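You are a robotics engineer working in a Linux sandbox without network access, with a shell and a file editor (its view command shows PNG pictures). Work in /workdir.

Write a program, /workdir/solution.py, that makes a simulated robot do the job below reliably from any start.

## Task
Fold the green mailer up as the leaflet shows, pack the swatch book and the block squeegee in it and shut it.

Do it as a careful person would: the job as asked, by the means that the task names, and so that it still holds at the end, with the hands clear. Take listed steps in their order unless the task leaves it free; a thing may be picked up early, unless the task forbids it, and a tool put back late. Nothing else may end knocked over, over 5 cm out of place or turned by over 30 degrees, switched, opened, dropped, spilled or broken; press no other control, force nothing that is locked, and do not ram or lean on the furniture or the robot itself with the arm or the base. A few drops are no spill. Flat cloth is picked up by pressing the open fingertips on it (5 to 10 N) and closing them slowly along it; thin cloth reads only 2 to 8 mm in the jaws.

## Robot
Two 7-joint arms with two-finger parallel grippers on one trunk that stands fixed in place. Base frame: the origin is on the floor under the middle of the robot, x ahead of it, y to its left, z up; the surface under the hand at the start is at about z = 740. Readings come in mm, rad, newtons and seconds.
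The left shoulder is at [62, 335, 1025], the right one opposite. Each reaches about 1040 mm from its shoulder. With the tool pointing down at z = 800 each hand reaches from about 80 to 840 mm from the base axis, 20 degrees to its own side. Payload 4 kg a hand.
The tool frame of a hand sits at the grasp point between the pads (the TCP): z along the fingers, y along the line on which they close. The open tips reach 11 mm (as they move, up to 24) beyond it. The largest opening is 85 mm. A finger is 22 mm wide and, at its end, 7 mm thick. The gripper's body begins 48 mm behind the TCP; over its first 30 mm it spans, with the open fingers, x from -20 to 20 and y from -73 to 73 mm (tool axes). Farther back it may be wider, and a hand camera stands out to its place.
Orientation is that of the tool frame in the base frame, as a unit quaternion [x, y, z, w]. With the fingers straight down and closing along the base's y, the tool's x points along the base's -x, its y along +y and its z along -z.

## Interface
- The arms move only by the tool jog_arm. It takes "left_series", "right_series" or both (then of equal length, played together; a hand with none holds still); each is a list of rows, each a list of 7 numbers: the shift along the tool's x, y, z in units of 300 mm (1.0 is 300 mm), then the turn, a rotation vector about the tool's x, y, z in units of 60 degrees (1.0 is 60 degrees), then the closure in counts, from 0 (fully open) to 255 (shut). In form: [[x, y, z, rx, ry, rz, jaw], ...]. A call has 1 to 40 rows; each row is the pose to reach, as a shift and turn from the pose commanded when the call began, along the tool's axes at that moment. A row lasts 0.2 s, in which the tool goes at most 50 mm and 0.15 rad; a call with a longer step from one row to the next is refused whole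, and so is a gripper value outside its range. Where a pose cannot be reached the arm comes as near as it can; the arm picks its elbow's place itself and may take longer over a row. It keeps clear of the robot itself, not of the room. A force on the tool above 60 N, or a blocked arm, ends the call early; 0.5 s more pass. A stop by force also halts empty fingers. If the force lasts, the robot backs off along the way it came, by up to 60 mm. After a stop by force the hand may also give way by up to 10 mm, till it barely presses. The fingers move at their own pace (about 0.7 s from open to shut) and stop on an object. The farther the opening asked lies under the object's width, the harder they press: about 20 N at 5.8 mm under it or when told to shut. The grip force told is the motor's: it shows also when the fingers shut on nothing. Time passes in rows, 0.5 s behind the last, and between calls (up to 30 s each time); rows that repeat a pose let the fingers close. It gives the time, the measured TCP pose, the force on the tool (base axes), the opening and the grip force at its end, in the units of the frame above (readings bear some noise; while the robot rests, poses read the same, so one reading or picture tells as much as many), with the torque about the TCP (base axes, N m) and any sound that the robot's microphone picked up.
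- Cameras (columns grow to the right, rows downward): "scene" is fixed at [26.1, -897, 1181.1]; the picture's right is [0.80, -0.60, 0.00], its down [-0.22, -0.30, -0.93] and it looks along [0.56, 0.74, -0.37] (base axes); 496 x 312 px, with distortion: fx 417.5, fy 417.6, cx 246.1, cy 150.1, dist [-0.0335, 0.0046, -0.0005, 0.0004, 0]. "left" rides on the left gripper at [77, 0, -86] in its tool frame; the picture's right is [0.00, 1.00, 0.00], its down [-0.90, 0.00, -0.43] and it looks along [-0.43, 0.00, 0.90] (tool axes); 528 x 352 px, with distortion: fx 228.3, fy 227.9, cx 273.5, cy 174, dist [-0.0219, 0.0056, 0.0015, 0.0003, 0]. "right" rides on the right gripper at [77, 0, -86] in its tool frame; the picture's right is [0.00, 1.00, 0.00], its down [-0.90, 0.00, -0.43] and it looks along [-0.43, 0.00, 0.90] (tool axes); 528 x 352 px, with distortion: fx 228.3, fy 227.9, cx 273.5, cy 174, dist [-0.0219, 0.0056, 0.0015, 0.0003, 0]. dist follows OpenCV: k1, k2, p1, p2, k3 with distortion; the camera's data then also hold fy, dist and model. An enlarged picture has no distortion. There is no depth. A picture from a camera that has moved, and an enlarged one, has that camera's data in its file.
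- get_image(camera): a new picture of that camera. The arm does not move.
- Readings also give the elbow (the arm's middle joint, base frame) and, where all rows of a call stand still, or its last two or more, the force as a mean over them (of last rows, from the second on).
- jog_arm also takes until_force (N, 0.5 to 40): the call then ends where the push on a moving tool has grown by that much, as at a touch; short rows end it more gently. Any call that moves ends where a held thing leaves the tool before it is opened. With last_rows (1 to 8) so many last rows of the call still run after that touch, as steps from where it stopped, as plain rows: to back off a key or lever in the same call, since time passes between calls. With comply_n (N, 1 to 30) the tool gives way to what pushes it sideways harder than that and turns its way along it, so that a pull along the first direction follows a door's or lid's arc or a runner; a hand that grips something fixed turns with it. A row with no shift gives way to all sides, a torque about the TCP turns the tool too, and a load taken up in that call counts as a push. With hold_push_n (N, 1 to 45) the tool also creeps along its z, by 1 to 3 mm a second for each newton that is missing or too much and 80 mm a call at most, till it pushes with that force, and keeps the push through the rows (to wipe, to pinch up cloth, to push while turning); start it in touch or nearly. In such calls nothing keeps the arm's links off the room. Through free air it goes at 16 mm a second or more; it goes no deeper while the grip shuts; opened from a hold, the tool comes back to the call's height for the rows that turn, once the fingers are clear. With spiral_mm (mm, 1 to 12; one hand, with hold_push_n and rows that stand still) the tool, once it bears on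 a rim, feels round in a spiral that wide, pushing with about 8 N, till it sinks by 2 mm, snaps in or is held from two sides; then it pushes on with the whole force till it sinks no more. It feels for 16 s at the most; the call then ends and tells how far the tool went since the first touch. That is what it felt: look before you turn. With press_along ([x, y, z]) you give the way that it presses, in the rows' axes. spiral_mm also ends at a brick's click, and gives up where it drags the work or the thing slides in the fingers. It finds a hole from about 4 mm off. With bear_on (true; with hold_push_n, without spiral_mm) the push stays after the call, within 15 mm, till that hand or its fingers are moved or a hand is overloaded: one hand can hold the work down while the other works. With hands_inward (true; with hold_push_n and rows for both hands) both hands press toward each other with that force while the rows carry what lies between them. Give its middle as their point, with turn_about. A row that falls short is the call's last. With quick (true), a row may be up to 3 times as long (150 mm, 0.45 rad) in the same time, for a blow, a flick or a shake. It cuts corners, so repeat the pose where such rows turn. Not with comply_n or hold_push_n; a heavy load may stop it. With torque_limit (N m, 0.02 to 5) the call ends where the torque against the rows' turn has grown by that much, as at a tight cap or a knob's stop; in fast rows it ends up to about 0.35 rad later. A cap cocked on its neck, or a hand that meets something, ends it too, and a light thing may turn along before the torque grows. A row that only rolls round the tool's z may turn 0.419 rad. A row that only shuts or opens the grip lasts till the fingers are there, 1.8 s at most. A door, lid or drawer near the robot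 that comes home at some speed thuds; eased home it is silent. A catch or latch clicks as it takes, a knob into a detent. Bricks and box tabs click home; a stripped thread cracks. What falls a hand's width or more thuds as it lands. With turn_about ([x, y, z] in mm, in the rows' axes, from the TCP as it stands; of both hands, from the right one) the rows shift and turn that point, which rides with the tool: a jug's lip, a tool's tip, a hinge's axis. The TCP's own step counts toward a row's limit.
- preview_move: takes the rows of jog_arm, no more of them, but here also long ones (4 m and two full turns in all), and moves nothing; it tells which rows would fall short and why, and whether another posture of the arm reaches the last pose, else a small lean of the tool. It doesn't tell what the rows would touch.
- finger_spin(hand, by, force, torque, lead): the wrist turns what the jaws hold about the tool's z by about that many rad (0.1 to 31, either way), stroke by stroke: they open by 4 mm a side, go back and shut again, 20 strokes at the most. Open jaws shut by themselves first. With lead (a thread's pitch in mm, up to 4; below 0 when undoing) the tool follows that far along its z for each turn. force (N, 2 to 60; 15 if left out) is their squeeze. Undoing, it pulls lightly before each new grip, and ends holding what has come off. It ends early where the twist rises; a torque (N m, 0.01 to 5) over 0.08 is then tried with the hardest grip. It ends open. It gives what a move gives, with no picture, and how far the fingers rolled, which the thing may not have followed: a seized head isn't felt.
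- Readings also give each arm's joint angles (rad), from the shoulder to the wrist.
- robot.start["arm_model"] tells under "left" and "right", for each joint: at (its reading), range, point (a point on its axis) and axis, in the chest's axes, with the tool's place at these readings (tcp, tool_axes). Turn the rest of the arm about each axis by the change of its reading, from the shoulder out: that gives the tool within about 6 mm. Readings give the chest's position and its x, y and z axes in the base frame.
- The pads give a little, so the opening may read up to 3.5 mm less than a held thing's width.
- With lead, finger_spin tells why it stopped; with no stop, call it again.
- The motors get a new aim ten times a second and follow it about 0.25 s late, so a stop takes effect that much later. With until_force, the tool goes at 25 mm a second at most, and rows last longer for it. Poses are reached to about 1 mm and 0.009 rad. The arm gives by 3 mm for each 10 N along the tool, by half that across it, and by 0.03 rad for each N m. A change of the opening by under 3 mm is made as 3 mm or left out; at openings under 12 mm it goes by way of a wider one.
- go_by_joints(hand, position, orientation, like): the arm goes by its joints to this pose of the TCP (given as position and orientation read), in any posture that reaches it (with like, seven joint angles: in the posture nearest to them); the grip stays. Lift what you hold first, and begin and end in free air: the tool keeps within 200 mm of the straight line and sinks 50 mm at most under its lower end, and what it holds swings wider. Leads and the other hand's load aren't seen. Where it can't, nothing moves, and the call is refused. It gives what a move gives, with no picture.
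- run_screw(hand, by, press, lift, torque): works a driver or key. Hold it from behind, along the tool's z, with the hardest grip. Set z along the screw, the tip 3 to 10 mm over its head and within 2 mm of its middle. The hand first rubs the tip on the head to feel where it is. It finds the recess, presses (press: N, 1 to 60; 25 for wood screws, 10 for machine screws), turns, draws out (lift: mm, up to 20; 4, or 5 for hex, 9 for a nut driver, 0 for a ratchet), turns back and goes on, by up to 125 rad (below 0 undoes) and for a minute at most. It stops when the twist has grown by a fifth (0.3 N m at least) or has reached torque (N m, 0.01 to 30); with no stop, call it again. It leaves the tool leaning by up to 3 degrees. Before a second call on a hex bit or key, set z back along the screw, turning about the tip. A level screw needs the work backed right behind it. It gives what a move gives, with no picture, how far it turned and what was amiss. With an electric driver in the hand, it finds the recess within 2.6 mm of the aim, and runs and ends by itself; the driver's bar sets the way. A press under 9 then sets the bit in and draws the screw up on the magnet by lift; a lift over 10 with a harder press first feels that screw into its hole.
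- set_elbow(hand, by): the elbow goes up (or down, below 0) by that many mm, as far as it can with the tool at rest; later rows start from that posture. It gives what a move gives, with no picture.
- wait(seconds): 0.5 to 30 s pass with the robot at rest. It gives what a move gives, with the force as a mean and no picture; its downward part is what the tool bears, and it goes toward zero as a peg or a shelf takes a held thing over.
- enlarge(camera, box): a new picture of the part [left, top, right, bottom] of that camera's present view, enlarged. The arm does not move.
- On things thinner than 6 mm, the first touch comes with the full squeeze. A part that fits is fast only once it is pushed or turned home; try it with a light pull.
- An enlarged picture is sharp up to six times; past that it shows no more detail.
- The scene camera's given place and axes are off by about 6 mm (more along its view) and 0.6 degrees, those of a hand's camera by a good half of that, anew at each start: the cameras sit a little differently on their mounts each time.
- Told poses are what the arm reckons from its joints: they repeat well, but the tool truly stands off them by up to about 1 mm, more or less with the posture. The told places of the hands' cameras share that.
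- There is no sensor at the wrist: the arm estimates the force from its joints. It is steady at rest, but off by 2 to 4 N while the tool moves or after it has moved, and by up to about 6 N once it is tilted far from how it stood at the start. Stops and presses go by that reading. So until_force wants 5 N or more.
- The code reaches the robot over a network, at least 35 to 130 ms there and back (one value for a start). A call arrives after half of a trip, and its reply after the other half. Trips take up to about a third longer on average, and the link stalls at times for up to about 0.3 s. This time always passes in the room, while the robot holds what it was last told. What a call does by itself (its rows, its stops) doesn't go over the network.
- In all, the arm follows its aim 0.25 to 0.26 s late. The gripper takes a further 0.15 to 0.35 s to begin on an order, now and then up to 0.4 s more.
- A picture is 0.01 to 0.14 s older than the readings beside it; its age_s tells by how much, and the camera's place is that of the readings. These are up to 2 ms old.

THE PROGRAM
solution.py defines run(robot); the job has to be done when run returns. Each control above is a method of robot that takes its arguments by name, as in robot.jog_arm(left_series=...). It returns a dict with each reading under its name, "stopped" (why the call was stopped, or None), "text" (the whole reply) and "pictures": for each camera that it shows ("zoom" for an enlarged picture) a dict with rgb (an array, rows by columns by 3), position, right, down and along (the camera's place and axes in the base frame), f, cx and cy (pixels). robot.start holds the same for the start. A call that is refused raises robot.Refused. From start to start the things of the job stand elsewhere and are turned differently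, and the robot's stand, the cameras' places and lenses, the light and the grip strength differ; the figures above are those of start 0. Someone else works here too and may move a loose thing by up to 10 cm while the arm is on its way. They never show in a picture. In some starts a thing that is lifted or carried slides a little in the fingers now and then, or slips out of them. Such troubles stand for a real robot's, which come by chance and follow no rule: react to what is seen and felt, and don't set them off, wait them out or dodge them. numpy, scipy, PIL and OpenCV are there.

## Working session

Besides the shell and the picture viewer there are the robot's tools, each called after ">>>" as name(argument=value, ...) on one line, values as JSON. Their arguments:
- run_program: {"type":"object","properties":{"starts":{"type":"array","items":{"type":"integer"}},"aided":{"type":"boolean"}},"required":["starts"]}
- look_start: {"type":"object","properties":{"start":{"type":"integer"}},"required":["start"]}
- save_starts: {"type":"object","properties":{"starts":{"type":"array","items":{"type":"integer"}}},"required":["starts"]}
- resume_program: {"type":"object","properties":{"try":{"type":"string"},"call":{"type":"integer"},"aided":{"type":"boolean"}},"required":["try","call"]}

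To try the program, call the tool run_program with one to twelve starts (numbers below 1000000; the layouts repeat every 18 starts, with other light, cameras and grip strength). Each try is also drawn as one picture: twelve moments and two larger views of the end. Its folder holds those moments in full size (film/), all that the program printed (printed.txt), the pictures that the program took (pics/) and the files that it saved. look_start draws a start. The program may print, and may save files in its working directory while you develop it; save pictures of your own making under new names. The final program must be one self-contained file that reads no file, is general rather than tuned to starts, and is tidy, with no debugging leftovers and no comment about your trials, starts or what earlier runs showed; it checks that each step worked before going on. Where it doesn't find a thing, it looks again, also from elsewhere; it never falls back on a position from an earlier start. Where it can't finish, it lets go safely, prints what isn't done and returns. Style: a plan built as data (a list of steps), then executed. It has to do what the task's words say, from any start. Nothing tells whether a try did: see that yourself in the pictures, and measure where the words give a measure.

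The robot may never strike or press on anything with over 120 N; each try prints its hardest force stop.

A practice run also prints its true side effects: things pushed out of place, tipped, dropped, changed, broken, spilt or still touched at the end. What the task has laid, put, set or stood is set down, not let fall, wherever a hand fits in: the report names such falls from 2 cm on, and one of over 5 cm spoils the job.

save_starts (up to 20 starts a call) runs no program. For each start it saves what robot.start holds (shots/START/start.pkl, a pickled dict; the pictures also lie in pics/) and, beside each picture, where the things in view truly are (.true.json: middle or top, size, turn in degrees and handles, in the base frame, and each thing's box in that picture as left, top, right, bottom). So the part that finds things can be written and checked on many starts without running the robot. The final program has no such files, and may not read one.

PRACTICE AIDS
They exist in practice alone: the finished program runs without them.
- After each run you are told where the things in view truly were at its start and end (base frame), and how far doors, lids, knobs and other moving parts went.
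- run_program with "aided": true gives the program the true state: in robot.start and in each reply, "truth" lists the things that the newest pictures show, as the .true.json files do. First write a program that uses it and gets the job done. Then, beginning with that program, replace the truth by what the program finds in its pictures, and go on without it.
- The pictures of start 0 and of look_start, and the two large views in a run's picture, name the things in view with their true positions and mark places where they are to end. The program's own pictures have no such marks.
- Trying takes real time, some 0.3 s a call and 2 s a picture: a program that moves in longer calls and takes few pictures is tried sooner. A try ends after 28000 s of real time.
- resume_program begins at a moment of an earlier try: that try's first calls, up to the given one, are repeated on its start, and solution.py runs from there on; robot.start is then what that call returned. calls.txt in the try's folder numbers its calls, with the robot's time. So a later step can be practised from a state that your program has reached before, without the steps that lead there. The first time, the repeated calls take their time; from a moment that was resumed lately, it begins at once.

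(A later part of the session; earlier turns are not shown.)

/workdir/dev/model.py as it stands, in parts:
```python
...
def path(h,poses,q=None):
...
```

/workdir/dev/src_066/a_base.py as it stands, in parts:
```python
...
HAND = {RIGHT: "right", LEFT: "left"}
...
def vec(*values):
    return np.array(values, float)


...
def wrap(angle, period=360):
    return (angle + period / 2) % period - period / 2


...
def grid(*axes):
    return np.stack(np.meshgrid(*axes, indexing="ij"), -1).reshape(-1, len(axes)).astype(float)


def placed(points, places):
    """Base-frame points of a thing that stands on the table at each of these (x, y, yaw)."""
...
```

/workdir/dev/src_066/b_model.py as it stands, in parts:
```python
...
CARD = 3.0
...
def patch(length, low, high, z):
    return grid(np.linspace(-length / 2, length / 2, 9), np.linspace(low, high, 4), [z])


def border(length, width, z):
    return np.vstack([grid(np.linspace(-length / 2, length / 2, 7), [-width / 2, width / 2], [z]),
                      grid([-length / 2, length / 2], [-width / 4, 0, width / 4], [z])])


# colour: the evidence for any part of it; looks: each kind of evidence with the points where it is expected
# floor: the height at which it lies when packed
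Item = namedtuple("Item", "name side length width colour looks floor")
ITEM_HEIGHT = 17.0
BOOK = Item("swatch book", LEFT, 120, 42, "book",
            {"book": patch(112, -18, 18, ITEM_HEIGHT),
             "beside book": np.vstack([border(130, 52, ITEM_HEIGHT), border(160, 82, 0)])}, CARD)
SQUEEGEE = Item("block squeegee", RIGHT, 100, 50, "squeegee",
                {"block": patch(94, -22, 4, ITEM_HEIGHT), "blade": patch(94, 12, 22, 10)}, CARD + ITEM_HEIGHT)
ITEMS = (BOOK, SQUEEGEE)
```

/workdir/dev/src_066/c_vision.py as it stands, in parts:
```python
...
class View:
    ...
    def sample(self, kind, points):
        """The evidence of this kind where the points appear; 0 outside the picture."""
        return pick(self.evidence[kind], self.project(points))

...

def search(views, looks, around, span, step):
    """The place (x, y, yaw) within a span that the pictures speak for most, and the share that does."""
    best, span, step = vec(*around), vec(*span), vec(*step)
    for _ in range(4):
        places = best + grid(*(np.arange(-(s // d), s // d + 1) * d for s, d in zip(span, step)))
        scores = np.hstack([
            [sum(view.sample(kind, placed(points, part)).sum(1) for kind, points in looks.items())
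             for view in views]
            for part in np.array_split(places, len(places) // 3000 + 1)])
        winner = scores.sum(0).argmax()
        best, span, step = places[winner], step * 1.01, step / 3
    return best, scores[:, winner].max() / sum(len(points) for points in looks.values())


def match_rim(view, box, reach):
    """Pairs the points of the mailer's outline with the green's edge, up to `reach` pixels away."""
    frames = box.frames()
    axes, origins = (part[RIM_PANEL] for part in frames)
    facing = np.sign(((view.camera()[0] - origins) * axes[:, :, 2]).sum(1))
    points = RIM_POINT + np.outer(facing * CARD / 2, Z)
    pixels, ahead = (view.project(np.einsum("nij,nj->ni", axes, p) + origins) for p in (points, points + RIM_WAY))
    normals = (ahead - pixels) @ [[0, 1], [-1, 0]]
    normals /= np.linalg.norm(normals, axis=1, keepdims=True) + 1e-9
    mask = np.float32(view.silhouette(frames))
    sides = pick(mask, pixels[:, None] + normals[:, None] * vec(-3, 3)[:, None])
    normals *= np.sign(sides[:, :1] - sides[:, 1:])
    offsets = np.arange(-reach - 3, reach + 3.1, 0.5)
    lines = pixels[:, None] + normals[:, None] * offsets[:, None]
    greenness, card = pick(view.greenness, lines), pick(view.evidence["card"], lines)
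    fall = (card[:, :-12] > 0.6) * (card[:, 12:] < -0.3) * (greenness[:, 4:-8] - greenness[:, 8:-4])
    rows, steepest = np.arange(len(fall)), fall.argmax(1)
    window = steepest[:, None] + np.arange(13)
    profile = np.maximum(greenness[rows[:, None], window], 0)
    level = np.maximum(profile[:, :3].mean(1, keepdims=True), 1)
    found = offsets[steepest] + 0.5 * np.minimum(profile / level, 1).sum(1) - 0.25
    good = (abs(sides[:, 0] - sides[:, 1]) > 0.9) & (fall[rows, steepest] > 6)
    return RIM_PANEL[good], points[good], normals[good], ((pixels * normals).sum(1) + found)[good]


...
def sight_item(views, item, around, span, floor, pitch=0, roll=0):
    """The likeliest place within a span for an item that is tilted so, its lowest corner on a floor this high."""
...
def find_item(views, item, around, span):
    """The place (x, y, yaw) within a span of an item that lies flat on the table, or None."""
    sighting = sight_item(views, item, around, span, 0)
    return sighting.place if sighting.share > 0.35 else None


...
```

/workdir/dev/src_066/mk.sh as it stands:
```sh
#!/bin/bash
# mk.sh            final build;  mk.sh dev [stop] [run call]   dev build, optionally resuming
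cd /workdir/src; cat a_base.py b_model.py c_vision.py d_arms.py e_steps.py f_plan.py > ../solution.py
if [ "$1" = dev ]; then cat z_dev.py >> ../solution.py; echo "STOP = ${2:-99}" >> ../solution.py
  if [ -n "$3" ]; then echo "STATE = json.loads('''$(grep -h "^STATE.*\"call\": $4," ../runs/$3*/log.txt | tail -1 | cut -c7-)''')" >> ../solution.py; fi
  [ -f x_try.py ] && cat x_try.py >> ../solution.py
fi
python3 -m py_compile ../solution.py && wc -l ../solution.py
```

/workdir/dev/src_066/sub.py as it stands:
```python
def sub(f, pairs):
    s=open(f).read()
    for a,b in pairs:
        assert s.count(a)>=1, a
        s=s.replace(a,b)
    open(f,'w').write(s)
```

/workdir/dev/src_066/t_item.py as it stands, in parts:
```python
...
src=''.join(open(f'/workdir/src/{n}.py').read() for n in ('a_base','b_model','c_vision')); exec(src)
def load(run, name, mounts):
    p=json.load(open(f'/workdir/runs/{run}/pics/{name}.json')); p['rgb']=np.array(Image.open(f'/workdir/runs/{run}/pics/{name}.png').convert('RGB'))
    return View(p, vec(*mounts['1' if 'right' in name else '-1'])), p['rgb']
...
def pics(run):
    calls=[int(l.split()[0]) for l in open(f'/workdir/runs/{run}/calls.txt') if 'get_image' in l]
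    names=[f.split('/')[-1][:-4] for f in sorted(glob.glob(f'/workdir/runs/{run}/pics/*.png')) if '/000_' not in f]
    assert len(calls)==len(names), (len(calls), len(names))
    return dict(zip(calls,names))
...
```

```bash
cd /workdir; head -24 runs/066_start201/calls.txt | tr '\n' ';'; ls runs/066_start201/pics | head -30 | tr '\n' ' '; cd src; cat > t_a.py <<'E'
from t_item import *
run='066_start201'; P=pics(run); M={'1':[0]*6,'-1':[0]*6}
cs=sorted(P)[:8]; V=[load(run,P[c],M) for c in cs]
print(cs,[P[c] for c in cs])
s=sight_item([v for v,_ in V[:4]],BOOK,(505,0),(330,640),0); print(s.place,s.share)
for v,_ in V[4:6]:
    t=sight_item([v],BOOK,s.place,(150,150),0); print(t.place,t.share)
rows=[np.hstack([rgb,np.uint8(np.dstack([(v.evidence['book'].clip(-1,1)+1)*127]*3))]) for v,rgb in (V[1],V[4],V[5])]
Image.fromarray(np.vstack(rows)).save('/workdir/dev/v.png')
E
python3 t_a.py
```

```text
1 4.0 s go_by_joints;2 7.9 s go_by_joints;3 8.9 s jog_arm;4 9.0 s get_image;5 9.1 s get_image;6 10.7 s jog_arm;7 10.7 s get_image;8 10.8 s get_image;9 18.7 s jog_arm;10 18.8 s get_image;11 21.6 s jog_arm;12 21.8 s get_image;13 24.0 s jog_arm;14 25.6 s jog_arm;15 25.7 s get_image;16 25.8 s get_image;17 27.3 s jog_arm;18 27.4 s get_image;19 27.5 s get_image;20 31.8 s jog_arm;21 31.8 s get_image;22 34.8 s jog_arm;23 34.9 s get_image;24 37.1 s jog_arm;000_left.json 000_left.png 000_right.json 000_right.png 000_scene.json 000_scene.png 005_right.json 005_right.png 006_left.json 006_left.png 008_right.json 008_right.png 009_left.json 009_left.png 012_left.json 012_left.png 014_left.json 014_left.png 018_right.json 018_right.png 019_left.json 019_left.png 021_right.json 021_right.png 022_left.json 022_left.png 025_left.json 025_left.png 027_left.json 027_left.png [4, 5, 7, 8, 10, 12,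 15, 16] ['005_right', '006_left', '008_right', '009_left', '012_left', '014_left', '018_right', '019_left']
[465.         354.66666667  10.55555556] 0.59369725
[346.33333333 489.77777778 -89.44444444] 0.45462805
[461.         358.66666667  10.        ] 0.21365756
```

View /workdir/dev/v.png

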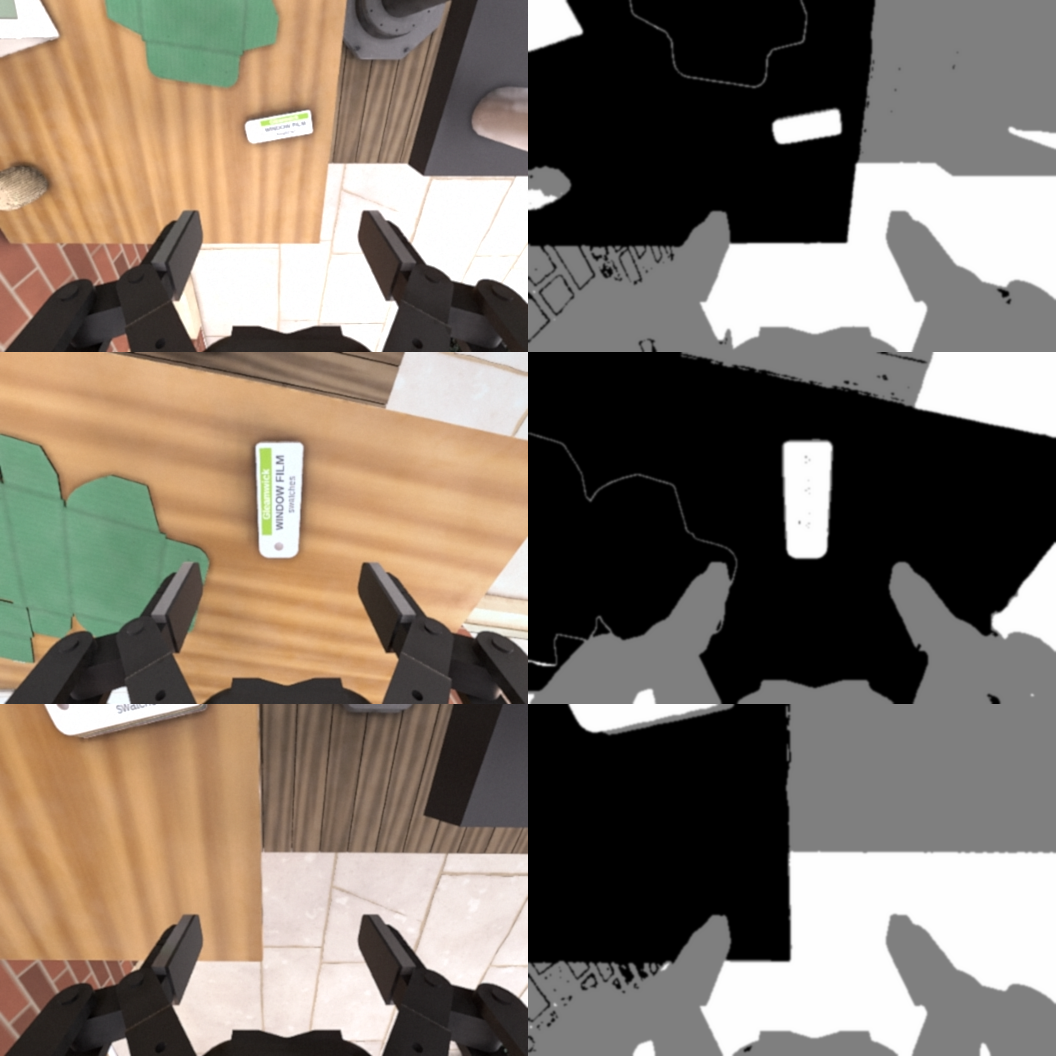

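```bash
cd /workdir/src; head -40 ../runs/066_start206/calls.txt | tr '\n' ';'; cat > t_a.py <<'E'
from t_item import *
run='066_start206'; P=pics(run); M={'1':[0]*6,'-1':[0]*6}
cs=sorted(P)[:16]; V=[load(run,P[c],M) for c in cs]
print([(c,P[c]) for c in cs])
s=sight_item([v for v,_ in V[:4]],SQUEEGEE,(505,0),(330,640),0); print(s.place,s.share)
s=sight_item([v for v,_ in V[:4]],SQUEEGEE,(552,-261),(30,30),0); print(s.place,s.share)
rows=[np.hstack([rgb,np.uint8(np.dstack([(v.evidence[k].clip(-1,1)+1)*127 for k in ('block','card','blade')]))]) for v,rgb in (V[0],V[2],V[4])]
Image.fromarray(np.vstack(rows)).save('/workdir/dev/v.png')
E
python3 t_a.py
```

```text
1 4.1 s go_by_joints;2 8.6 s go_by_joints;3 9.6 s jog_arm;4 9.7 s get_image;5 9.8 s get_image;6 11.4 s jog_arm;7 11.5 s get_image;8 11.6 s get_image;9 18.6 s jog_arm;10 18.7 s get_image;11 19.7 s jog_arm;12 22.0 s jog_arm;13 24.0 s jog_arm;14 26.0 s jog_arm;15 27.1 s jog_arm;16 29.8 s jog_arm;17 31.7 s jog_arm;18 34.7 s jog_arm;19 37.5 s jog_arm;20 37.6 s get_image;21 38.7 s jog_arm;22 41.0 s jog_arm;23 43.2 s jog_arm;24 45.0 s jog_arm;25 46.0 s jog_arm;26 48.0 s jog_arm;27 50.0 s jog_arm;28 53.0 s jog_arm;29 54.2 s jog_arm;30 54.3 s get_image;31 54.4 s get_image;32 56.1 s jog_arm;33 56.2 s get_image;34 56.3 s get_image;35 64.0 s jog_arm;36 65.4 s jog_arm;37 69.0 s jog_arm;38 70.0 s jog_arm;39 72.5 s jog_arm;40 74.1 s jog_arm;[(4, '005_right'), (5, '006_left'), (7, '008_right'), (8, '009_left'), (10, '012_left'), (20, '025_right'), (30, '037_right'), (31, '038_left'), (33, '041_right'), (34, '042_left'), (41, '051_right'), (42, '052_left'), (44, '055_right'), (45, '056_left'), (47, '059_right'), (48, '060_left')]
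[ 549.44444444 -258.22222222  165.55555556] 0.46734074
[ 549.33333333 -258.33333333  165.55555556] 0.4592585
```

View /workdir/dev/v.png

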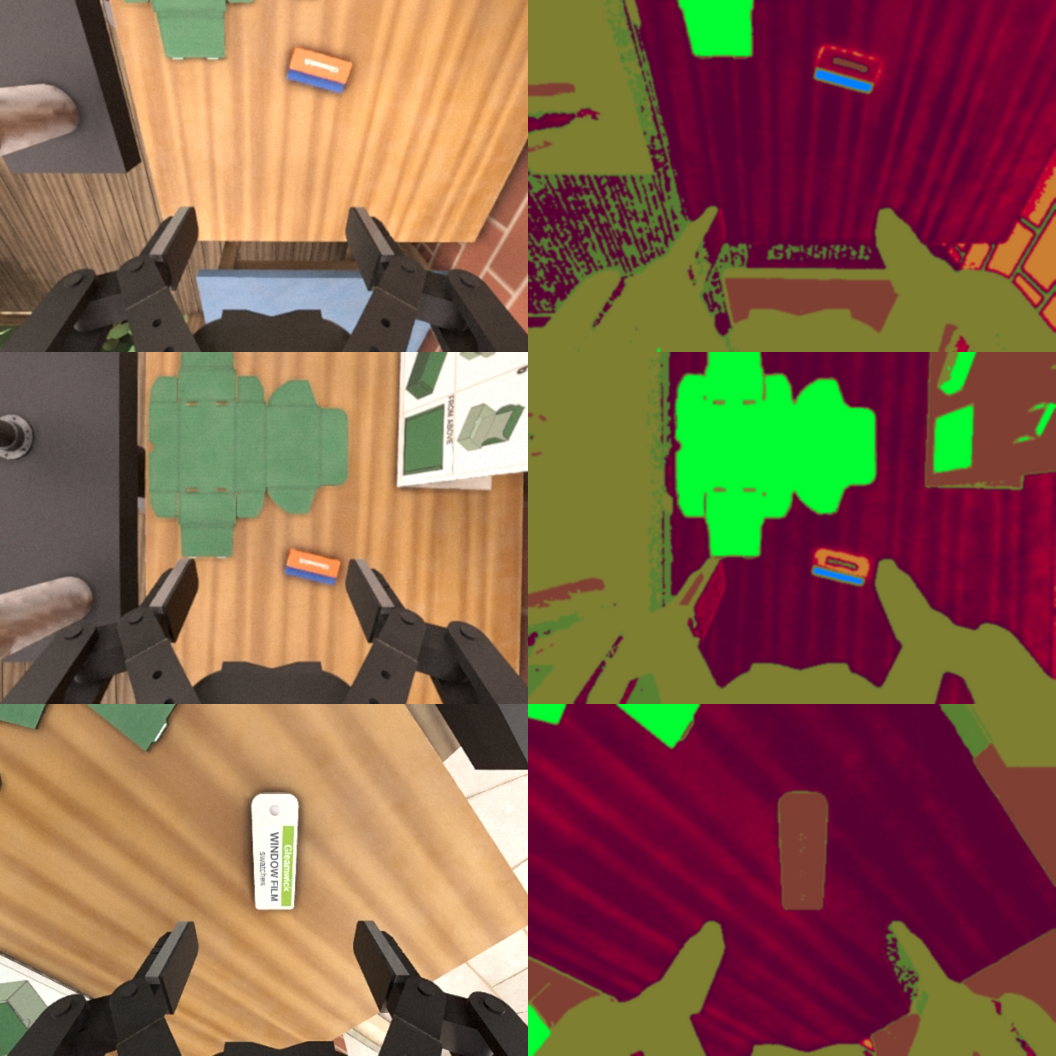

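```bash
cd /workdir/src; cat > t_a.py <<'E'
from t_item import *
run='066_start206'; P=pics(run); M={'1':[0]*6,'-1':[0]*6}
cs=[c for c in sorted(P) if 30<=c<=62]; V={c:load(run,P[c],M) for c in cs}
print(cs)
for i in range(0,len(cs)-3,4):
    vs=[V[c][0] for c in cs[i:i+4]]
    s=sight_item(vs,SQUEEGEE,(505,0),(330,640),0); print(cs[i],s.place,s.share)
    s=sight_item(vs,SQUEEGEE,(550,-380),(100,100),0); print('   ',s.place,s.share, [round(float(sight_item([v],SQUEEGEE,s.place,(12,12),0).share),2) for v in vs])
rows=[np.hstack([rgb,np.uint8(np.dstack([(v.evidence[k].clip(-1,1)+1)*127 for k in ('block','card','blade')]))]) for v,rgb in (V[41],V[44],V[47])]
Image.fromarray(np.vstack(rows)).save('/workdir/dev/v.png')
E
python3 t_a.py
```

```text
[30, 31, 33, 34, 41, 42, 44, 45, 47, 48, 50, 51, 53, 54, 56, 57, 59, 60, 62]
30 [ 545.         -379.11111111 -180.55555556] 0.3812545
    [ 545.11111111 -379.11111111 -180.55555556] 0.38118967 [0.44, 0.0, 0.34, 0.0]
41 [ 546.33333333 -378.22222222 -180.        ] 0.26515964
    [ 546.44444444 -378.22222222 -180.        ] 0.26482785 [0.35, 0.0, 0.32, 0.0]
47 [ 550.77777778 -383.55555556 -180.55555556] 0.29319456
    [ 550.88888889 -383.55555556 -180.55555556] 0.29286996 [0.33, 0.0, 0.32, 0.0]
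53 [ 545.88888889 -379.11111111 -180.        ] 0.3383411
    [ 546.         -379.11111111 -180.        ] 0.33810264 [0.38, 0.0, 0.36, 0.0]
```

View /workdir/dev/v.png

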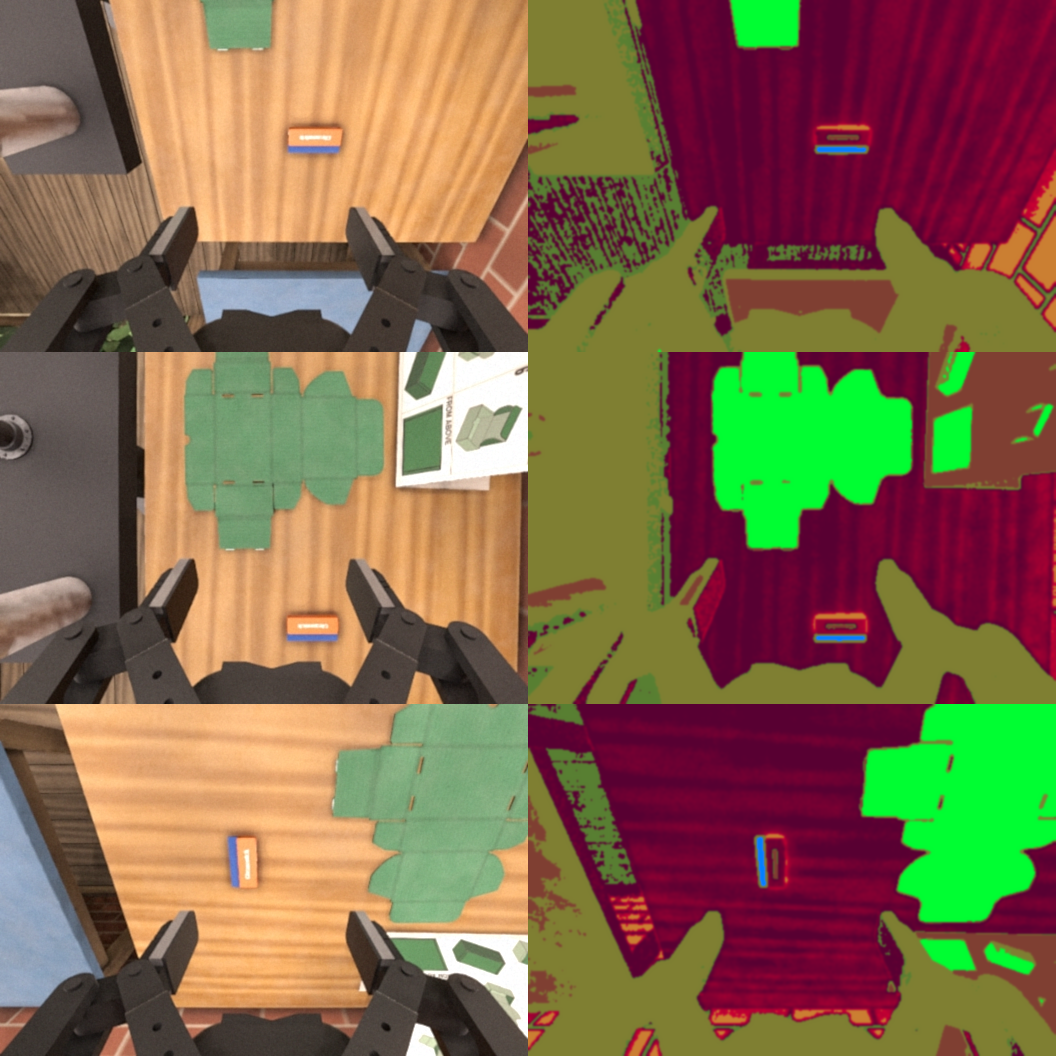

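```bash
cd /workdir/src; python3 - <<'E'
from sub import sub
s=open('c_vision.py').read()
a=s.index('def search('); b=s.index('def match_rim')
s=s[:a]+'''def search(views, looks, around, span, step):
    """The place (x, y, yaw) within a span that the pictures speak for most, and the share that does."""
    def survey(middle, span, step):
        places = middle + grid(*(np.arange(-(s // d), s // d + 1) * d for s, d in zip(span, step)))
        return places, np.hstack([
            [sum(view.sample(kind, placed(points, part)).sum(1) for kind, points in looks.items()) for view in views]
            for part in np.array_split(places, len(places) // 3000 + 1)])

    def refined(place):
        for fineness in (3, 9, 27):
            places, scores = survey(place, vec(*step) * 3.03 / fineness, vec(*step) / fineness)
            winner = scores.sum(0).argmax()
            place = places[winner]
        return place, scores[:, winner]

    rough, scores = survey(vec(*around), span, step)
    totals, candidates = scores.sum(0), []
    for _ in range(6):
        place = rough[totals.argmax()]
        totals[(np.linalg.norm(rough[:, :2] - place[:2], axis=1) < 50) & (abs(wrap(rough[:, 2] - place[2])) < 100)] = -np.inf
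        candidates.append(refined(place))
    place, scores = max(candidates, key=lambda candidate: candidate[1].sum())
    return place, scores.max() / sum(len(points) for points in looks.values())


'''+s[b:]
open('c_vision.py','w').write(s)
E
cat > t_set.py <<'E'
# dataset of overview sets and close views
from t_item import *
import os, pickle
sets=[]
for run in sorted(os.path.basename(r) for r in glob.glob('/workdir/runs/0[56]*')):
    if run[:3] not in ('051','052','053','062','065','066'): continue
    try: P=pics(run)
    except AssertionError: print('skip',run); continue
    cs=sorted(P); J={c:json.load(open(f'/workdir/runs/{run}/pics/{P[c]}.json')) for c in cs}
    i=0; n=0
    while i<len(cs):
        c=cs[i]; p=J[c]['position']; al=J[c]['along']
        if abs(p[2]-1167)<6 and abs(abs(p[1])-253)<6 and 'right' in P[c] and i+3<len(cs):
            sets.append((run,'over',[P[k] for k in cs[i:i+4]])); i+=4; continue
        if abs(p[2]-968)<5 and abs(al[2]+0.9)<0.01: sets.append((run,'close',[P[c]]))
        i+=1
pickle.dump(sets,open('/workdir/dev/sets.pkl','wb'))
import collections; print(collections.Counter(k for _,k,_ in sets), len({r for r,_,_ in sets}))
E
python3 t_set.py; nproc
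```

```text
Counter({'over': 261, 'close': 231}) 48
2
```

```bash
cd /workdir/src; cat > t_ev2.py <<'E'
import sys
from t_item import *
import pickle, multiprocessing as mp
cv2.setNumThreads(1)
src2=src.replace("    return place, scores.max() / sum(len(points) for points in looks.values())","    N=sum(len(points) for points in looks.values()); CAND[:]=sorted([(s.sum()/N,s.max()/N,p) for p,s in candidates],key=lambda c:-c[0])\n    return place, scores.max() / N")
CAND=[]; exec(src2)
sets=pickle.load(open('/workdir/dev/sets.pkl','rb')); M={'1':[0]*6,'-1':[0]*6}
keep=[]
for run in sorted({r for r,_,_ in sets}):
    o=[s for s in sets if s[0]==run and s[1]=='over']; c=[s for s in sets if s[0]==run and s[1]=='close']
    keep+=o[:1]+o[-1:]+c[:5]
def work(s):
    run,kind,names=s; vs=[load(run,n,M)[0] for n in names]; out=[]
    for item in ITEMS:
        if item.name[0] not in sys.argv[1]: continue
        if kind=='close':
            if HAND[item.side] not in names[0]: continue
            v=vs[0]; around=v.position[:2]+77*v.axes[1,:2]/np.linalg.norm(v.axes[1,:2])
            sight_item(vs,item,around,(150,150),0)
        else: sight_item(vs,item,(505,0),(330,640),0)
        b=CAND[0]; far=[c for c in CAND if np.linalg.norm(c[2][:2]-b[2][:2])>70]
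        flip=[c for c in CAND if np.linalg.norm(c[2][:2]-b[2][:2])<=70 and abs(wrap(c[2][2]-b[2][2]))>120] if item is SQUEEGEE else []
        out.append((run,kind,names[0],item.name,b,far[0] if far else (-1,-1,0),flip[0] if flip else (-1,-1,0)))
    return out
R=sum(mp.Pool(2).map(work,keep),[]); pickle.dump(R,open('/workdir/dev/R.pkl','wb'))
np.set_printoptions(precision=0,suppress=True)
for name in (BOOK.name,SQUEEGEE.name):
  for kind in ('over','close'):
    r=[x for x in R if x[1]==kind and x[3]==name]
    if not r: continue
    print(name,kind,len(r),'share pct',np.round(np.percentile([x[4][1] for x in r],[0,5,25,50,100]),2).tolist())
    f=lambda x,k:f"{x[0]} {x[2]} best {x[4][0]:.2f}/{x[4][1]:.2f} {x[4][2]} other {x[k][0]:.2f}/{x[k][1]:.2f} {x[k][2]}"
    for x in sorted(r,key=lambda x:x[4][1])[:3]: print('   low ',f(x,5))
    for x in sorted(r,key=lambda x:x[4][0]-x[5][0])[:3]: print('   far ',f(x,5))
    if name!=BOOK.name:
        for x in sorted(r,key=lambda x:x[4][0]-x[6][0])[:3]: print('   flip',f(x,6))
E
time python3 t_ev2.py sb
```

```text
swatch book over 96 share pct [0.47, 0.52, 0.56, 0.58, 0.6]
   low  053_start8 066_right best 0.93/0.47 [382. 389.   0.] other 0.27/0.15 [749. 182. -92.]
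   low  053_start8 005_right best 0.94/0.47 [381. 351.  43.] other 0.10/0.06 [194. 245.  91.]
   low  062_start2 066_right best 1.01/0.51 [421. 401.  22.] other 0.33/0.20 [306. 503. -92.]
   far  062_start9 082_right best 0.69/0.56 [748. 299.   1.] other 0.36/0.29 [303. 469. -90.]
   far  051_start5 067_right best 0.83/0.60 [780. 304.   1.] other 0.35/0.21 [832. 182.  95.]
   far  052_start5 067_right best 0.83/0.60 [780. 304.  -1.] other 0.35/0.22 [832. 181. -84.]
swatch book close 96 share pct [0.09, 0.52, 0.62, 0.63, 0.63]
   low  066_start211 306_left best 0.09/0.09 [879. 164. -27.] other 0.06/0.06 [592. 160. -90.]
   low  066_start201 014_left best 0.21/0.21 [461. 359.   9.] other 0.06/0.06 [488. 634.  45.]
   low  066_start201 027_left best 0.22/0.22 [461. 358.  10.] other 0.06/0.06 [487. 633.  45.]
   far  066_start211 306_left best 0.09/0.09 [879. 164. -27.] other 0.06/0.06 [592. 160. -90.]
   far  066_start201 014_left best 0.21/0.21 [461. 359.   9.] other 0.06/0.06 [488. 634.  45.]
   far  066_start201 027_left best 0.22/0.22 [461. 358.  10.] other 0.06/0.06 [487. 633.  45.]
block squeegee over 96 share pct [0.34, 0.5, 0.59, 0.72, 0.91]
   low  066_start201 278_right best 0.65/0.34 [ 491. -357.  108.] other -0.27/0.00 [ 846.  648. -193.]
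   low  066_start201 005_right best 0.66/0.35 [ 489. -352.  107.] other -0.11/0.00 [ 835. -650.  -23.]
   low  066_start206 107_right best 0.61/0.36 [ 547. -379. -181.] other -0.12/0.00 [842. 653.  82.]
   far  065_start104 148_right best 0.21/0.51 [ 589. -526.    0.] other -0.09/0.00 [846. 598.  37.]
   far  066_start203 006_right best 0.38/0.56 [ 673. -315. -141.] other -0.11/0.00 [ 828.  603. -182.]
   far  052_start5 006_right best 0.42/0.59 [ 669. -312. -142.] other -0.14/0.00 [821. 605. 177.]
   flip 066_start201 005_right best 0.66/0.35 [ 489. -352.  107.] other 0.57/0.31 [ 457. -368.  -73.]
   flip 065_start104 005_right best 1.07/0.57 [ 546. -453.  -60.] other 0.91/0.46 [ 576. -437.  120.]
   flip 065_start104 148_right best 0.21/0.51 [ 589. -526.    0.] other 0.04/0.42 [ 589. -491. -180.]
block squeegee close 93 share pct [0.71, 0.77, 0.87, 0.93, 0.97]
   low  066_start206 309_right best 0.71/0.71 [ 549. -385. -180.] other 0.00/0.00 [ 386. -335.   68.]
   low  066_start206 327_right best 0.72/0.72 [ 551. -392.  166.] other 0.00/0.00 [ 397. -546.   68.]
   low  051_start4 025_right best 0.72/0.72 [ 389. -333. -117.] other 0.00/0.00 [ 417. -186.  -26.]
   far  066_start206 309_right best 0.71/0.71 [ 549. -385. -180.] other 0.00/0.00 [ 386. -335.   68.]
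   far  066_start206 327_right best 0.72/0.72 [ 551. -392.  166.] other 0.00/0.00 [ 397. -546.   68.]
   far  051_start4 025_right best 0.72/0.72 [ 389. -333. -117.] other 0.00/0.00 [ 417. -186.  -26.]
   flip 065_start104 048_right best 0.77/0.77 [ 542. -516.    1.] other 0.61/0.61 [ 542. -482. -179.]
   flip 051_start4 025_right best 0.72/0.72 [ 389. -333. -117.] other 0.55/0.55 [ 419. -348.   64.]
   flip 052_start4 025_right best 0.72/0.72 [ 389. -333. -116.] other 0.54/0.54 [ 420. -348.   64.]
real	3m12.927s
user	5m10.529s
sys	0m52.773s
```

```bash
cd /workdir/src; python3 - <<'E'
from sub import sub
sub('c_vision.py', [
('''        totals[(np.linalg.norm(rough[:, :2] - place[:2], axis=1) < 50) & (abs(wrap(rough[:, 2] - place[2])) < 100)] = -np.inf
''', '''        near = np.linalg.norm(rough[:, :2] - place[:2], axis=1) < 50
        totals[near & (abs(wrap(rough[:, 2] - place[2])) < 100)] = -np.inf
'''),
('''    return sighting.place if sighting.share > 0.35 else None
''', '''    return sighting.place if sighting.share > item.least else None
'''),
])
sub('b_model.py', [
('''# floor: the height at which it lies when packed
Item = namedtuple("Item", "name side length width colour looks floor")''',
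'''# least: the share of that evidence that tells it from other things; floor: the height at which it lies when packed
Item = namedtuple("Item", "name side length width colour looks least floor")'''),
('''border(160, 82, 0)])}, CARD)''', '''border(160, 82, 0)])}, 0.35, CARD)'''),
('''patch(94, 12, 22, 10)}, CARD + ITEM_HEIGHT)''', '''patch(94, 12, 22, 10)}, 0.15, CARD + ITEM_HEIGHT)'''),
])
E
./mk.sh dev; awk 'length>120{print FILENAME NR": "length}' [a-f]_*.py
```

```text
1436 ../solution.py
```

>>> run_program(starts=[201,203,205], aided=true)

```text
start 201: the program ran to its end; ended at 589 s after 306 calls; force stops 0; side effects: none; picture: runs/067_start201/film.png
truly, at the start (base frame, mm): green mailer middle [580.0, 1.0, 741.0], turned -8.0 degrees; swatch book middle [469.0, 356.0, 749.0], turned -170.0 degrees; green mailer inside top [581.0, 5.0, 743.0], turned -8.0 degrees; block squeegee middle [488.0, -356.0, 748.0], turned 107.0 degrees; green mailer tuck flap middle [615.0, 252.0, 741.0], turned to -0.0 degrees (shut 90.0, open 0.0); green mailer left lid wing middle [500.0, 187.0, 741.0], turned to 0.0 degrees (shut 90.0, open 0.0); green mailer lid middle [604.0, 171.0, 741.0], turned to -0.0 degrees (shut 90.0, open 0.0); green mailer right lid wing middle [707.0, 158.0, 741.0], turned to 0.0 degrees (shut 90.0, open 0.0); green mailer left back ear middle [478.0, 101.0, 741.0], turned to 0.0 degrees (shut 90.0, open 0.0); green mailer back wall middle [592.0, 87.0, 741.0], turned to -0.0 degrees (shut 90.0, open 0.0); green mailer front wall middle [568.0, -85.0, 741.0], turned to 0.0 degrees (shut 90.0, open 0.0); green mailer left front ear middle [454.0, -68.0, 741.0], turned to -0.0 degrees (shut 90.0, open 0.0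); green mailer right back ear middle [706.0, 70.0, 741.0], turned to 0.0 degrees (shut 90.0, open 0.0); green mailer right front ear middle [682.0, -100.0, 741.0], turned to -0.0 degrees (shut 90.0, open 0.0); green mailer left outer wall middle [457.0, 18.0, 741.0], turned to -0.0 degrees (shut 90.0, open 0.0); green mailer left wall top middle [424.0, 23.0, 741.0], turned to -0.0 degrees (shut 90.0, open 0.0)
truly, at the end (base frame, mm): green mailer right wall top middle [476.0, -92.0, 802.0], turned to 93.5 degrees (shut 90.0, open 0.0); green mailer left wall top middle [478.0, 88.0, 802.0], turned to 92.0 degrees (shut 90.0, open 0.0); green mailer right outer wall middle [476.0, -96.0, 772.0], turned to 89.6 degrees (shut 90.0, open 0.0); green mailer left outer wall middle [478.0, 92.0, 772.0], turned to 89.6 degrees (shut 90.0, open 0.0); green mailer right lid wing middle [477.0, -84.0, 778.0], turned to 89.1 degrees (shut 90.0, open 0.0); green mailer right inner wall middle [476.0, -88.0, 772.0], turned to 85.9 degrees (shut 90.0, open 0.0); green mailer left lid wing middle [479.0, 79.0, 778.0], turned to 92.6 degrees (shut 90.0, open 0.0); green mailer left inner wall middle [478.0, 84.0, 772.0], turned to 87.3 degrees (shut 90.0, open 0.0); green mailer lid middle [478.0, -2.0, 800.0], turned to 91.4 degrees (shut 90.0, open 0.0); green mailer back wall middle [533.0, -3.0, 772.0], turned to 91.0 degrees (shut 90.0, open 0.0); green mailer front wall middle [420.0, -1.0, 772.0], turned to 89.4 degrees (shut 90.0, open 0.0)
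truly, parts that move: green mailer tuck flap turns from 90 (shut) to 0 (open) degrees: -0 at the start, -21.8 to 125.3 on the way, 88.2 at the end; green mailer left lid wing turns from 90 (shut) to 0 (open) degrees: 0 at the start, -1.3 to 172 on the way, 92.6 at the end; green mailer lid turns from 90 (shut) to 0 (open) degrees: -0 at the start, -72.2 to 91.4 on the way, 91.4 at the end; green mailer right lid wing turns from 90 (shut) to 0 (open) degrees: 0 at the start, -0.2 to 172 on the way, 89.1 at the end; green mailer left back ear turns from 90 (shut) to 0 (open) degrees: 0 at the start, -74.8 to 172 on the way, 89.5 at the end; green mailer back wall turns from 90 (shut) to 0 (open) degrees: -0 at the start, -0 to 161.7 on the way, 91 at the end; green mailer front wall turns from 90 (shut) to 0 (open) degrees: 0 at the start, 0 to 159.7 on the way, 89.4 at the end; green mailer left front ear turns from 90 (shut) to 0 (open) degrees: -0 at the start, -73.3 to 172 on the way, 89.5 at the end
DONE

start 203: the program ran to its end; ended at 859 s after 500 calls; force stops 0; side effects: none; picture: runs/067_start203/film.png
truly, at the start (base frame, mm): green mailer middle [506.0, -91.0, 741.0], turned -66.0 degrees; swatch book middle [721.0, 180.0, 749.0], turned 177.0 degrees; green mailer inside top [509.0, -90.0, 743.0], turned -66.0 degrees; block squeegee middle [667.0, -314.0, 748.0], turned -143.0 degrees; green mailer right inner wall middle [584.0, -266.0, 741.0], turned to 0.0 degrees (shut 90.0, open 0.0); green mailer right wall top middle [570.0, -235.0, 741.0], turned to 0.0 degrees (shut 90.0, open 0.0); green mailer right front ear middle [475.0, -231.0, 741.0], turned to -0.0 degrees (shut 90.0, open 0.0); green mailer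 right outer wall middle [556.0, -205.0, 741.0], turned to -0.0 degrees (shut 90.0, open 0.0); green mailer right back ear middle [631.0, -161.0, 741.0], turned to 0.0 degrees (shut 90.0, open 0.0); green mailer front wall middle [427.0, -127.0, 741.0], turned to 0.0 degrees (shut 90.0, open 0.0); green mailer right lid wing middle [706.0, -116.0, 741.0], turned to 0.0 degrees (shut 90.0, open 0.0); green mailer back wall middle [585.0, -56.0, 741.0], turned to -0.0 degrees (shut 90.0, open 0.0); green mailer lid middle [663.0, -21.0, 741.0], turned to -0.0 degrees (shut 90.0, open 0.0); green mailer left front ear middle [380.0, -22.0, 741.0], turned to -0.0 degrees (shut 90.0, open 0.0)
truly, at the end (base frame, mm): green mailer right wall top middle [484.0, -95.0, 802.0], turned to 92.3 degrees (shut 90.0, open 0.0); green mailer left wall top middle [487.0, 85.0, 802.0], turned to 92.1 degrees (shut 90.0, open 0.0); green mailer right outer wall middle [484.0, -98.0, 772.0], turned to 89.6 degrees (shut 90.0, open 0.0); green mailer right lid wing middle [485.0, -87.0, 778.0], turned to 89.1 degrees (shut 90.0, open 0.0); green mailer right inner wall middle [484.0, -91.0, 772.0], turned to 87.0 degrees (shut 90.0, open 0.0); green mailer left outer wall middle [487.0, 89.0, 772.0], turned to 89.6 degrees (shut 90.0, open 0.0); green mailer left lid wing middle [488.0, 76.0, 778.0], turned to 91.5 degrees (shut 90.0, open 0.0); green mailer left inner wall middle [487.0, 81.0, 772.0], turned to 87.2 degrees (shut 90.0, open 0.0); green mailer lid middle [486.0, -5.0, 800.0], turned to 91.5 degrees (shut 90.0, open 0.0); green mailer front wall middle [428.0, -4.0, 772.0], turned to 89.4 degrees (shut 90.0, open 0.0); green mailer back wall middle [541.0, -6.0,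 772.0], turned to 90.9 degrees (shut 90.0, open 0.0)
truly, parts that move: green mailer right inner wall turns from 90 (shut) to 0 (open) degrees: 0 at the start, 0 to 108.9 on the way, 87 at the end; green mailer right wall top turns from 90 (shut) to 0 (open) degrees: 0 at the start, -0.2 to 98.9 on the way, 92.3 at the end; green mailer right front ear turns from 90 (shut) to 0 (open) degrees: -0 at the start, -72.3 to 172 on the way, 89.5 at the end; green mailer right outer wall turns from 90 (shut) to 0 (open) degrees: -0 at the start, -0.1 to 90.4 on the way, 89.6 at the end; green mailer right back ear turns from 90 (shut) to 0 (open) degrees: 0 at the start, -76.4 to 172 on the way, 89.5 at the end; green mailer front wall turns from 90 (shut) to 0 (open) degrees: 0 at the start, 0 to 159.4 on the way, 89.4 at the end; green mailer right lid wing turns from 90 (shut) to 0 (open) degrees: 0 at the start, -0.4 to 172 on the way, 89.1 at the end; green mailer back wall turns from 90 (shut) to 0 (open) degrees: -0 at the start, -0.1 to 162 on the way, 90.9 at the end
the left hand was held up while letting go: a hand did not reach its goal
lay the blank out: a hand did not reach its goal
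the left hand was held up while letting go: a hand did not reach its goal
pack the swatch book: a hand did not reach its goal
pack the swatch book: the load slipped out of the fingers
pack the swatch book: the load slipped out of the fingers
pack the block squeegee: the load slipped out of the fingers
DONE

start 205: the program ran to its end; ended at 735 s after 362 calls; force stops 1, the hardest at 60 N; side effects: none; picture: runs/067_start205/film.png
truly, at the start (base frame, mm): green mailer middle [500.0, 95.0, 741.0], turned -171.0 degrees; swatch book middle [436.0, 377.0, 749.0], turned 168.0 degrees; green mailer inside top [500.0, 92.0, 743.0], turned -171.0 degrees; block squeegee middle [565.0, -274.0, 748.0], turned -142.0 degrees; green mailer left front ear middle [600.0, 198.0, 741.0], turned to -0.0 degrees (shut 90.0, open 0.0); green mailer front wall middle [487.0, 181.0, 741.0], turned to 0.0 degrees (shut 90.0, open 0.0); green mailer right lid wing middle [423.0, -92.0, 741.0], turned to 0.0 degrees (shut 90.0, open 0.0); green mailer lid middle [526.0, -75.0, 741.0], turned to -0.0 degrees (shut 90.0, open 0.0); green mailer tuck flap middle [539.0, -156.0, 741.0], turned to -0.0 degrees (shut 90.0, open 0.0); green mailer right back ear middle [399.0, -7.0, 741.0], turned to 0.0 degrees (shut 90.0, open 0.0); green mailer back wall middle [513.0, 9.0, 741.0], turned to -0.0 degrees (shut 90.0, open 0.0); green mailer right front ear middle [373.0, 163.0, 741.0], turned to -0.0 degrees (shut 90.0, open 0.0); green mailer left outer wall middle [622.0, 114.0, 741.0], turned to -0.0 degrees (shut 90.0, open 0.0); green mailer left lid wing middle [630.0, -60.0, 741.0], turned to 0.0 degrees (shut 90.0, open 0.0); green mailer left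 wall top middle [656.0, 120.0, 741.0], turned to 0.0 degrees (shut 90.0, open 0.0); green mailer right outer wall middle [377.0, 76.0, 741.0], turned to -0.0 degrees (shut 90.0, open 0.0)
truly, at the end (base frame, mm): green mailer right wall top middle [414.0, -97.0, 802.0], turned to 93.3 degrees (shut 90.0, open 0.0); green mailer left wall top middle [422.0, 83.0, 802.0], turned to 91.8 degrees (shut 90.0, open 0.0); green mailer right outer wall middle [414.0, -101.0, 772.0], turned to 89.6 degrees (shut 90.0, open 0.0); green mailer right lid wing middle [415.0, -90.0, 778.0], turned to 89.0 degrees (shut 90.0, open 0.0); green mailer left outer wall middle [422.0, 86.0, 772.0], turned to 89.6 degrees (shut 90.0, open 0.0); green mailer right inner wall middle [414.0, -94.0, 772.0], turned to 86.0 degrees (shut 90.0, open 0.0); green mailer left lid wing middle [423.0, 74.0, 778.0], turned to 92.5 degrees (shut 90.0, open 0.0); green mailer left inner wall middle [422.0, 79.0, 772.0], turned to 87.5 degrees (shut 90.0, open 0.0); green mailer lid middle [419.0, -7.0, 800.0], turned to 91.4 degrees (shut 90.0, open 0.0); green mailer back wall middle [474.0, -10.0, 772.0], turned to 91.0 degrees (shut 90.0, open 0.0); green mailer front wall middle [361.0, -5.0, 772.0], turned to 89.3 degrees (shut 90.0, open 0.0); leaflet middle [812.0, -131.0, 873.0], turned -75.0 degrees
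truly, parts that move: green mailer left front ear turns from 90 (shut) to 0 (open) degrees: -0 at the start, -63.3 to 172 on the way, 89.5 at the end; green mailer front wall turns from 90 (shut) to 0 (open) degrees: 0 at the start, 0 to 156.6 on the way, 89.3 at the end; green mailer right lid wing turns from 90 (shut) to 0 (open) degrees: 0 at the start, -0.5 to 172 on the way, 89 at the end; green mailer lid turns from 90 (shut) to 0 (open) degrees: -0 at the start, -72.2 to 91.4 on the way, 91.4 at the end; green mailer tuck flap turns from 90 (shut) to 0 (open) degrees: -0 at the start, -21.8 to 123.2 on the way, 88.2 at the end; green mailer right back ear turns from 90 (shut) to 0 (open) degrees: 0 at the start, -76.4 to 172 on the way, 89.5 at the end; green mailer back wall turns from 90 (shut) to 0 (open) degrees: -0 at the start, -0.1 to 162 on the way, 91 at the end; green mailer right front ear turns from 90 (shut) to 0 (open) degrees: -0 at the start, -63.3 to 172 on the way, 89.5 at the end
lay the blank out: stopped in row 25 (right hand): the force on the tool passed its limit at 60 N (the readings are from after the stop); the commanded pose is now the measured one
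DONE
```

```bash
cd /workdir; grep -n "out of reach\|!!\|seen\|left the" runs/067_start203/steps.txt | cut -c1-250 | awk '{k=$3$4$5; if(k!=p || $0 ~ /!!/) print; p=k}' | head -30; grep "^item swatch" runs/067_start203/log.txt | cut -c1-120 | uniq | head -20; grep -B3 -A3 "passed" runs/067_start205/steps.txt | cut -c1-330 | head -8
```

```text
2:    17 set_down  left hand out of reach, approached as far as the arm can: row 5 (row 5: joint 4, 7 at its end (1 is at the shoulder); short by 22.0 mm and 0.0 rad)
11:    27 let_go  left hand out of reach, approached as far as the arm can: row 1 (row 1: joint 4, 7 at its end (1 is at the shoulder); short by 19.0 mm and 0.0 rad)
52:[67] 98s 1 lay_out F6 [509.7 -88.6 -66.3] e[ 3.7  2.4 -0.3] n226 m[0.031] [[551, -71, -66]] !! a hand did not reach its goal
65:    280 pick_up  left hand out of reach, approached as far as the arm can: row 12 (row 12: joint 4 at its end (1 is at the shoulder); short by 11.0 mm and 0.052 rad)
70:    286 let_go  left hand out of reach, approached as far as the arm can: row 2 (row 2: joint 4, 7 at its end (1 is at the shoulder); short by 21.0 mm and 0.0 rad)
111:[329] 534s 11 pack F5 [483.3   0.5 -90.6] e[ 0.3 -0.5 -0.6] n309 m[0.014]  !! a hand did not reach its goal
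112:     seen None true uv[-301.5  295.7] z9 yaw90 tilt0
113:    336 pick_up  left hand out of reach, approached as far as the arm can: row 8 (row 8: joint 4, 7 at its end (1 is at the shoulder); short by 13.0 mm and 0.0 rad)
115:    342 carry stopped in row 31 (left hand): the held thing left the tool; the commanded 
116:[347] 567s 11 pack F3 [483.2   0.2 -90.5] e[ 0.2 -0.8 -0.5] n303 m[0.014]  !! the load slipped out of the fingers
117:     seen uv[-161.3    1. ] z12 fl3 p0 r0 yaw-1 sh0.62 true uv[-162.8   -0.7] z9 yaw-0 tilt0
118:    357 carry stopped in row 9 (left hand): the held thing left the tool; the commanded p
119:[362] 594s 11 pack F5 [483.1   0.3 -90.6] e[ 0.1 -0.7 -0.6] n310 m[0.013]  !! the load slipped out of the fingers
120:     seen None true uv[-239.7    0.5] z9 yaw-0 tilt0
121:    369 pick_up  left hand out of reach, approached as far as the arm can: row 7 (row 7: joint 4, 7 at its end (1 is at the shoulder); short by 8.0 mm and 0.0 rad)
123:     seen uv[1.8 2.9] z12 fl3 p0 r0 yaw0 sh0.63 true uv[-0.5  1.9] z12 yaw1 tilt0
125:    403 carry stopped in row 5 (right hand): the held thing left the tool; the commanded 
126:[408] 665s 12 pack F4 [484.    0.7 -90.7] e[-0.  -0.3  0.3] n305 m[0.017]  !! the load slipped out of the fingers
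127:     seen None true uv[330.9 241.9] z8 yaw79 tilt0
128:     seen uv[-0.5  3. ] z28 fl20 p0 r0 yaw0 sh0.85 true uv[-0.4  0.9] z29 yaw1 tilt0
item swatch book [727.7 183.1  -1.7] true [721.0, 180.0, 749.0] 177.0 tilt 0
item swatch book [725.  174.2  -2.8] true [721.0, 180.0, 749.0] 177.0 tilt 0
item swatch book [788.2 301.3   0. ] true [782.0, 299.0, 749.0] 179.0 tilt 0
item swatch book [788.2 301.8   0. ] true [782.0, 299.0, 749.0] 179.0 tilt 0
item swatch book [787.3 301.8  -0.6] true [782.0, 299.0, 749.0] 179.0 tilt 0
item swatch book [787.8 301.8   0. ] true [782.0, 299.0, 749.0] 179.0 tilt 0
item swatch book [787.8 301.3   0. ] true [782.0, 299.0, 749.0] 179.0 tilt 0
item swatch book [782.  298.2  -0.6] true [782.0, 299.0, 749.0] 179.0 tilt 0
item swatch book None true [486.0, 240.0, 749.0] -91.0 tilt 0
item swatch book [485.9 238.7 -90.6] true [486.0, 240.0, 749.0] -91.0 tilt 0
item swatch book [486.3 240.  -90.6] true [486.0, 240.0, 749.0] -91.0 tilt 0
[2] 16s 0 take_posture F3  
    59 slide_blank stopped in row 25 (right hand): the force on the tool passed its limit at 6
[63] 136s 1 lay_out F20 [ 395.3   38.3 -130.8] e[ 24.3  23.3 -33.8] n181 m[0.033, 0.034, 0.039] [[503, 46, -171], [502, 46, -171], [439, 13, -173], [429, 9, -131]] !! stopped in row 25 (right hand): the force on the tool passed its limit at 60 N (the readings are from after the stop); the commanded pose is now the measured one
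[102] 207s 1 lay_out F24 [417.6 -48.6  -1.2] e[-2.4 -5.6 -0.2] n125 m[0.031, 0.033, 0.036] [[412, 5, -98], [410, -8, -52], [419, -7, -6], [419, -4, -1]] 
[114] 226s 2 calibrate F5 [419.9 -43.9  -1.3] e[-0.1 -0.9 -0.3] n1204 m[0.009]  [ 5.3  3.2 -5.1 -0.3 -0.3 -0. ] [ 2.8  5.4 -6.6  0.4  0.4 -0.5] 
[129] 257s 3 raise_front_wall F27 [420.2 -43.2  -1.1] e[-0.8 -0.2 -0.1] n345 m[0.012]  fw=88/86 rfe=-31/-29 lfe=-32/-29 
```

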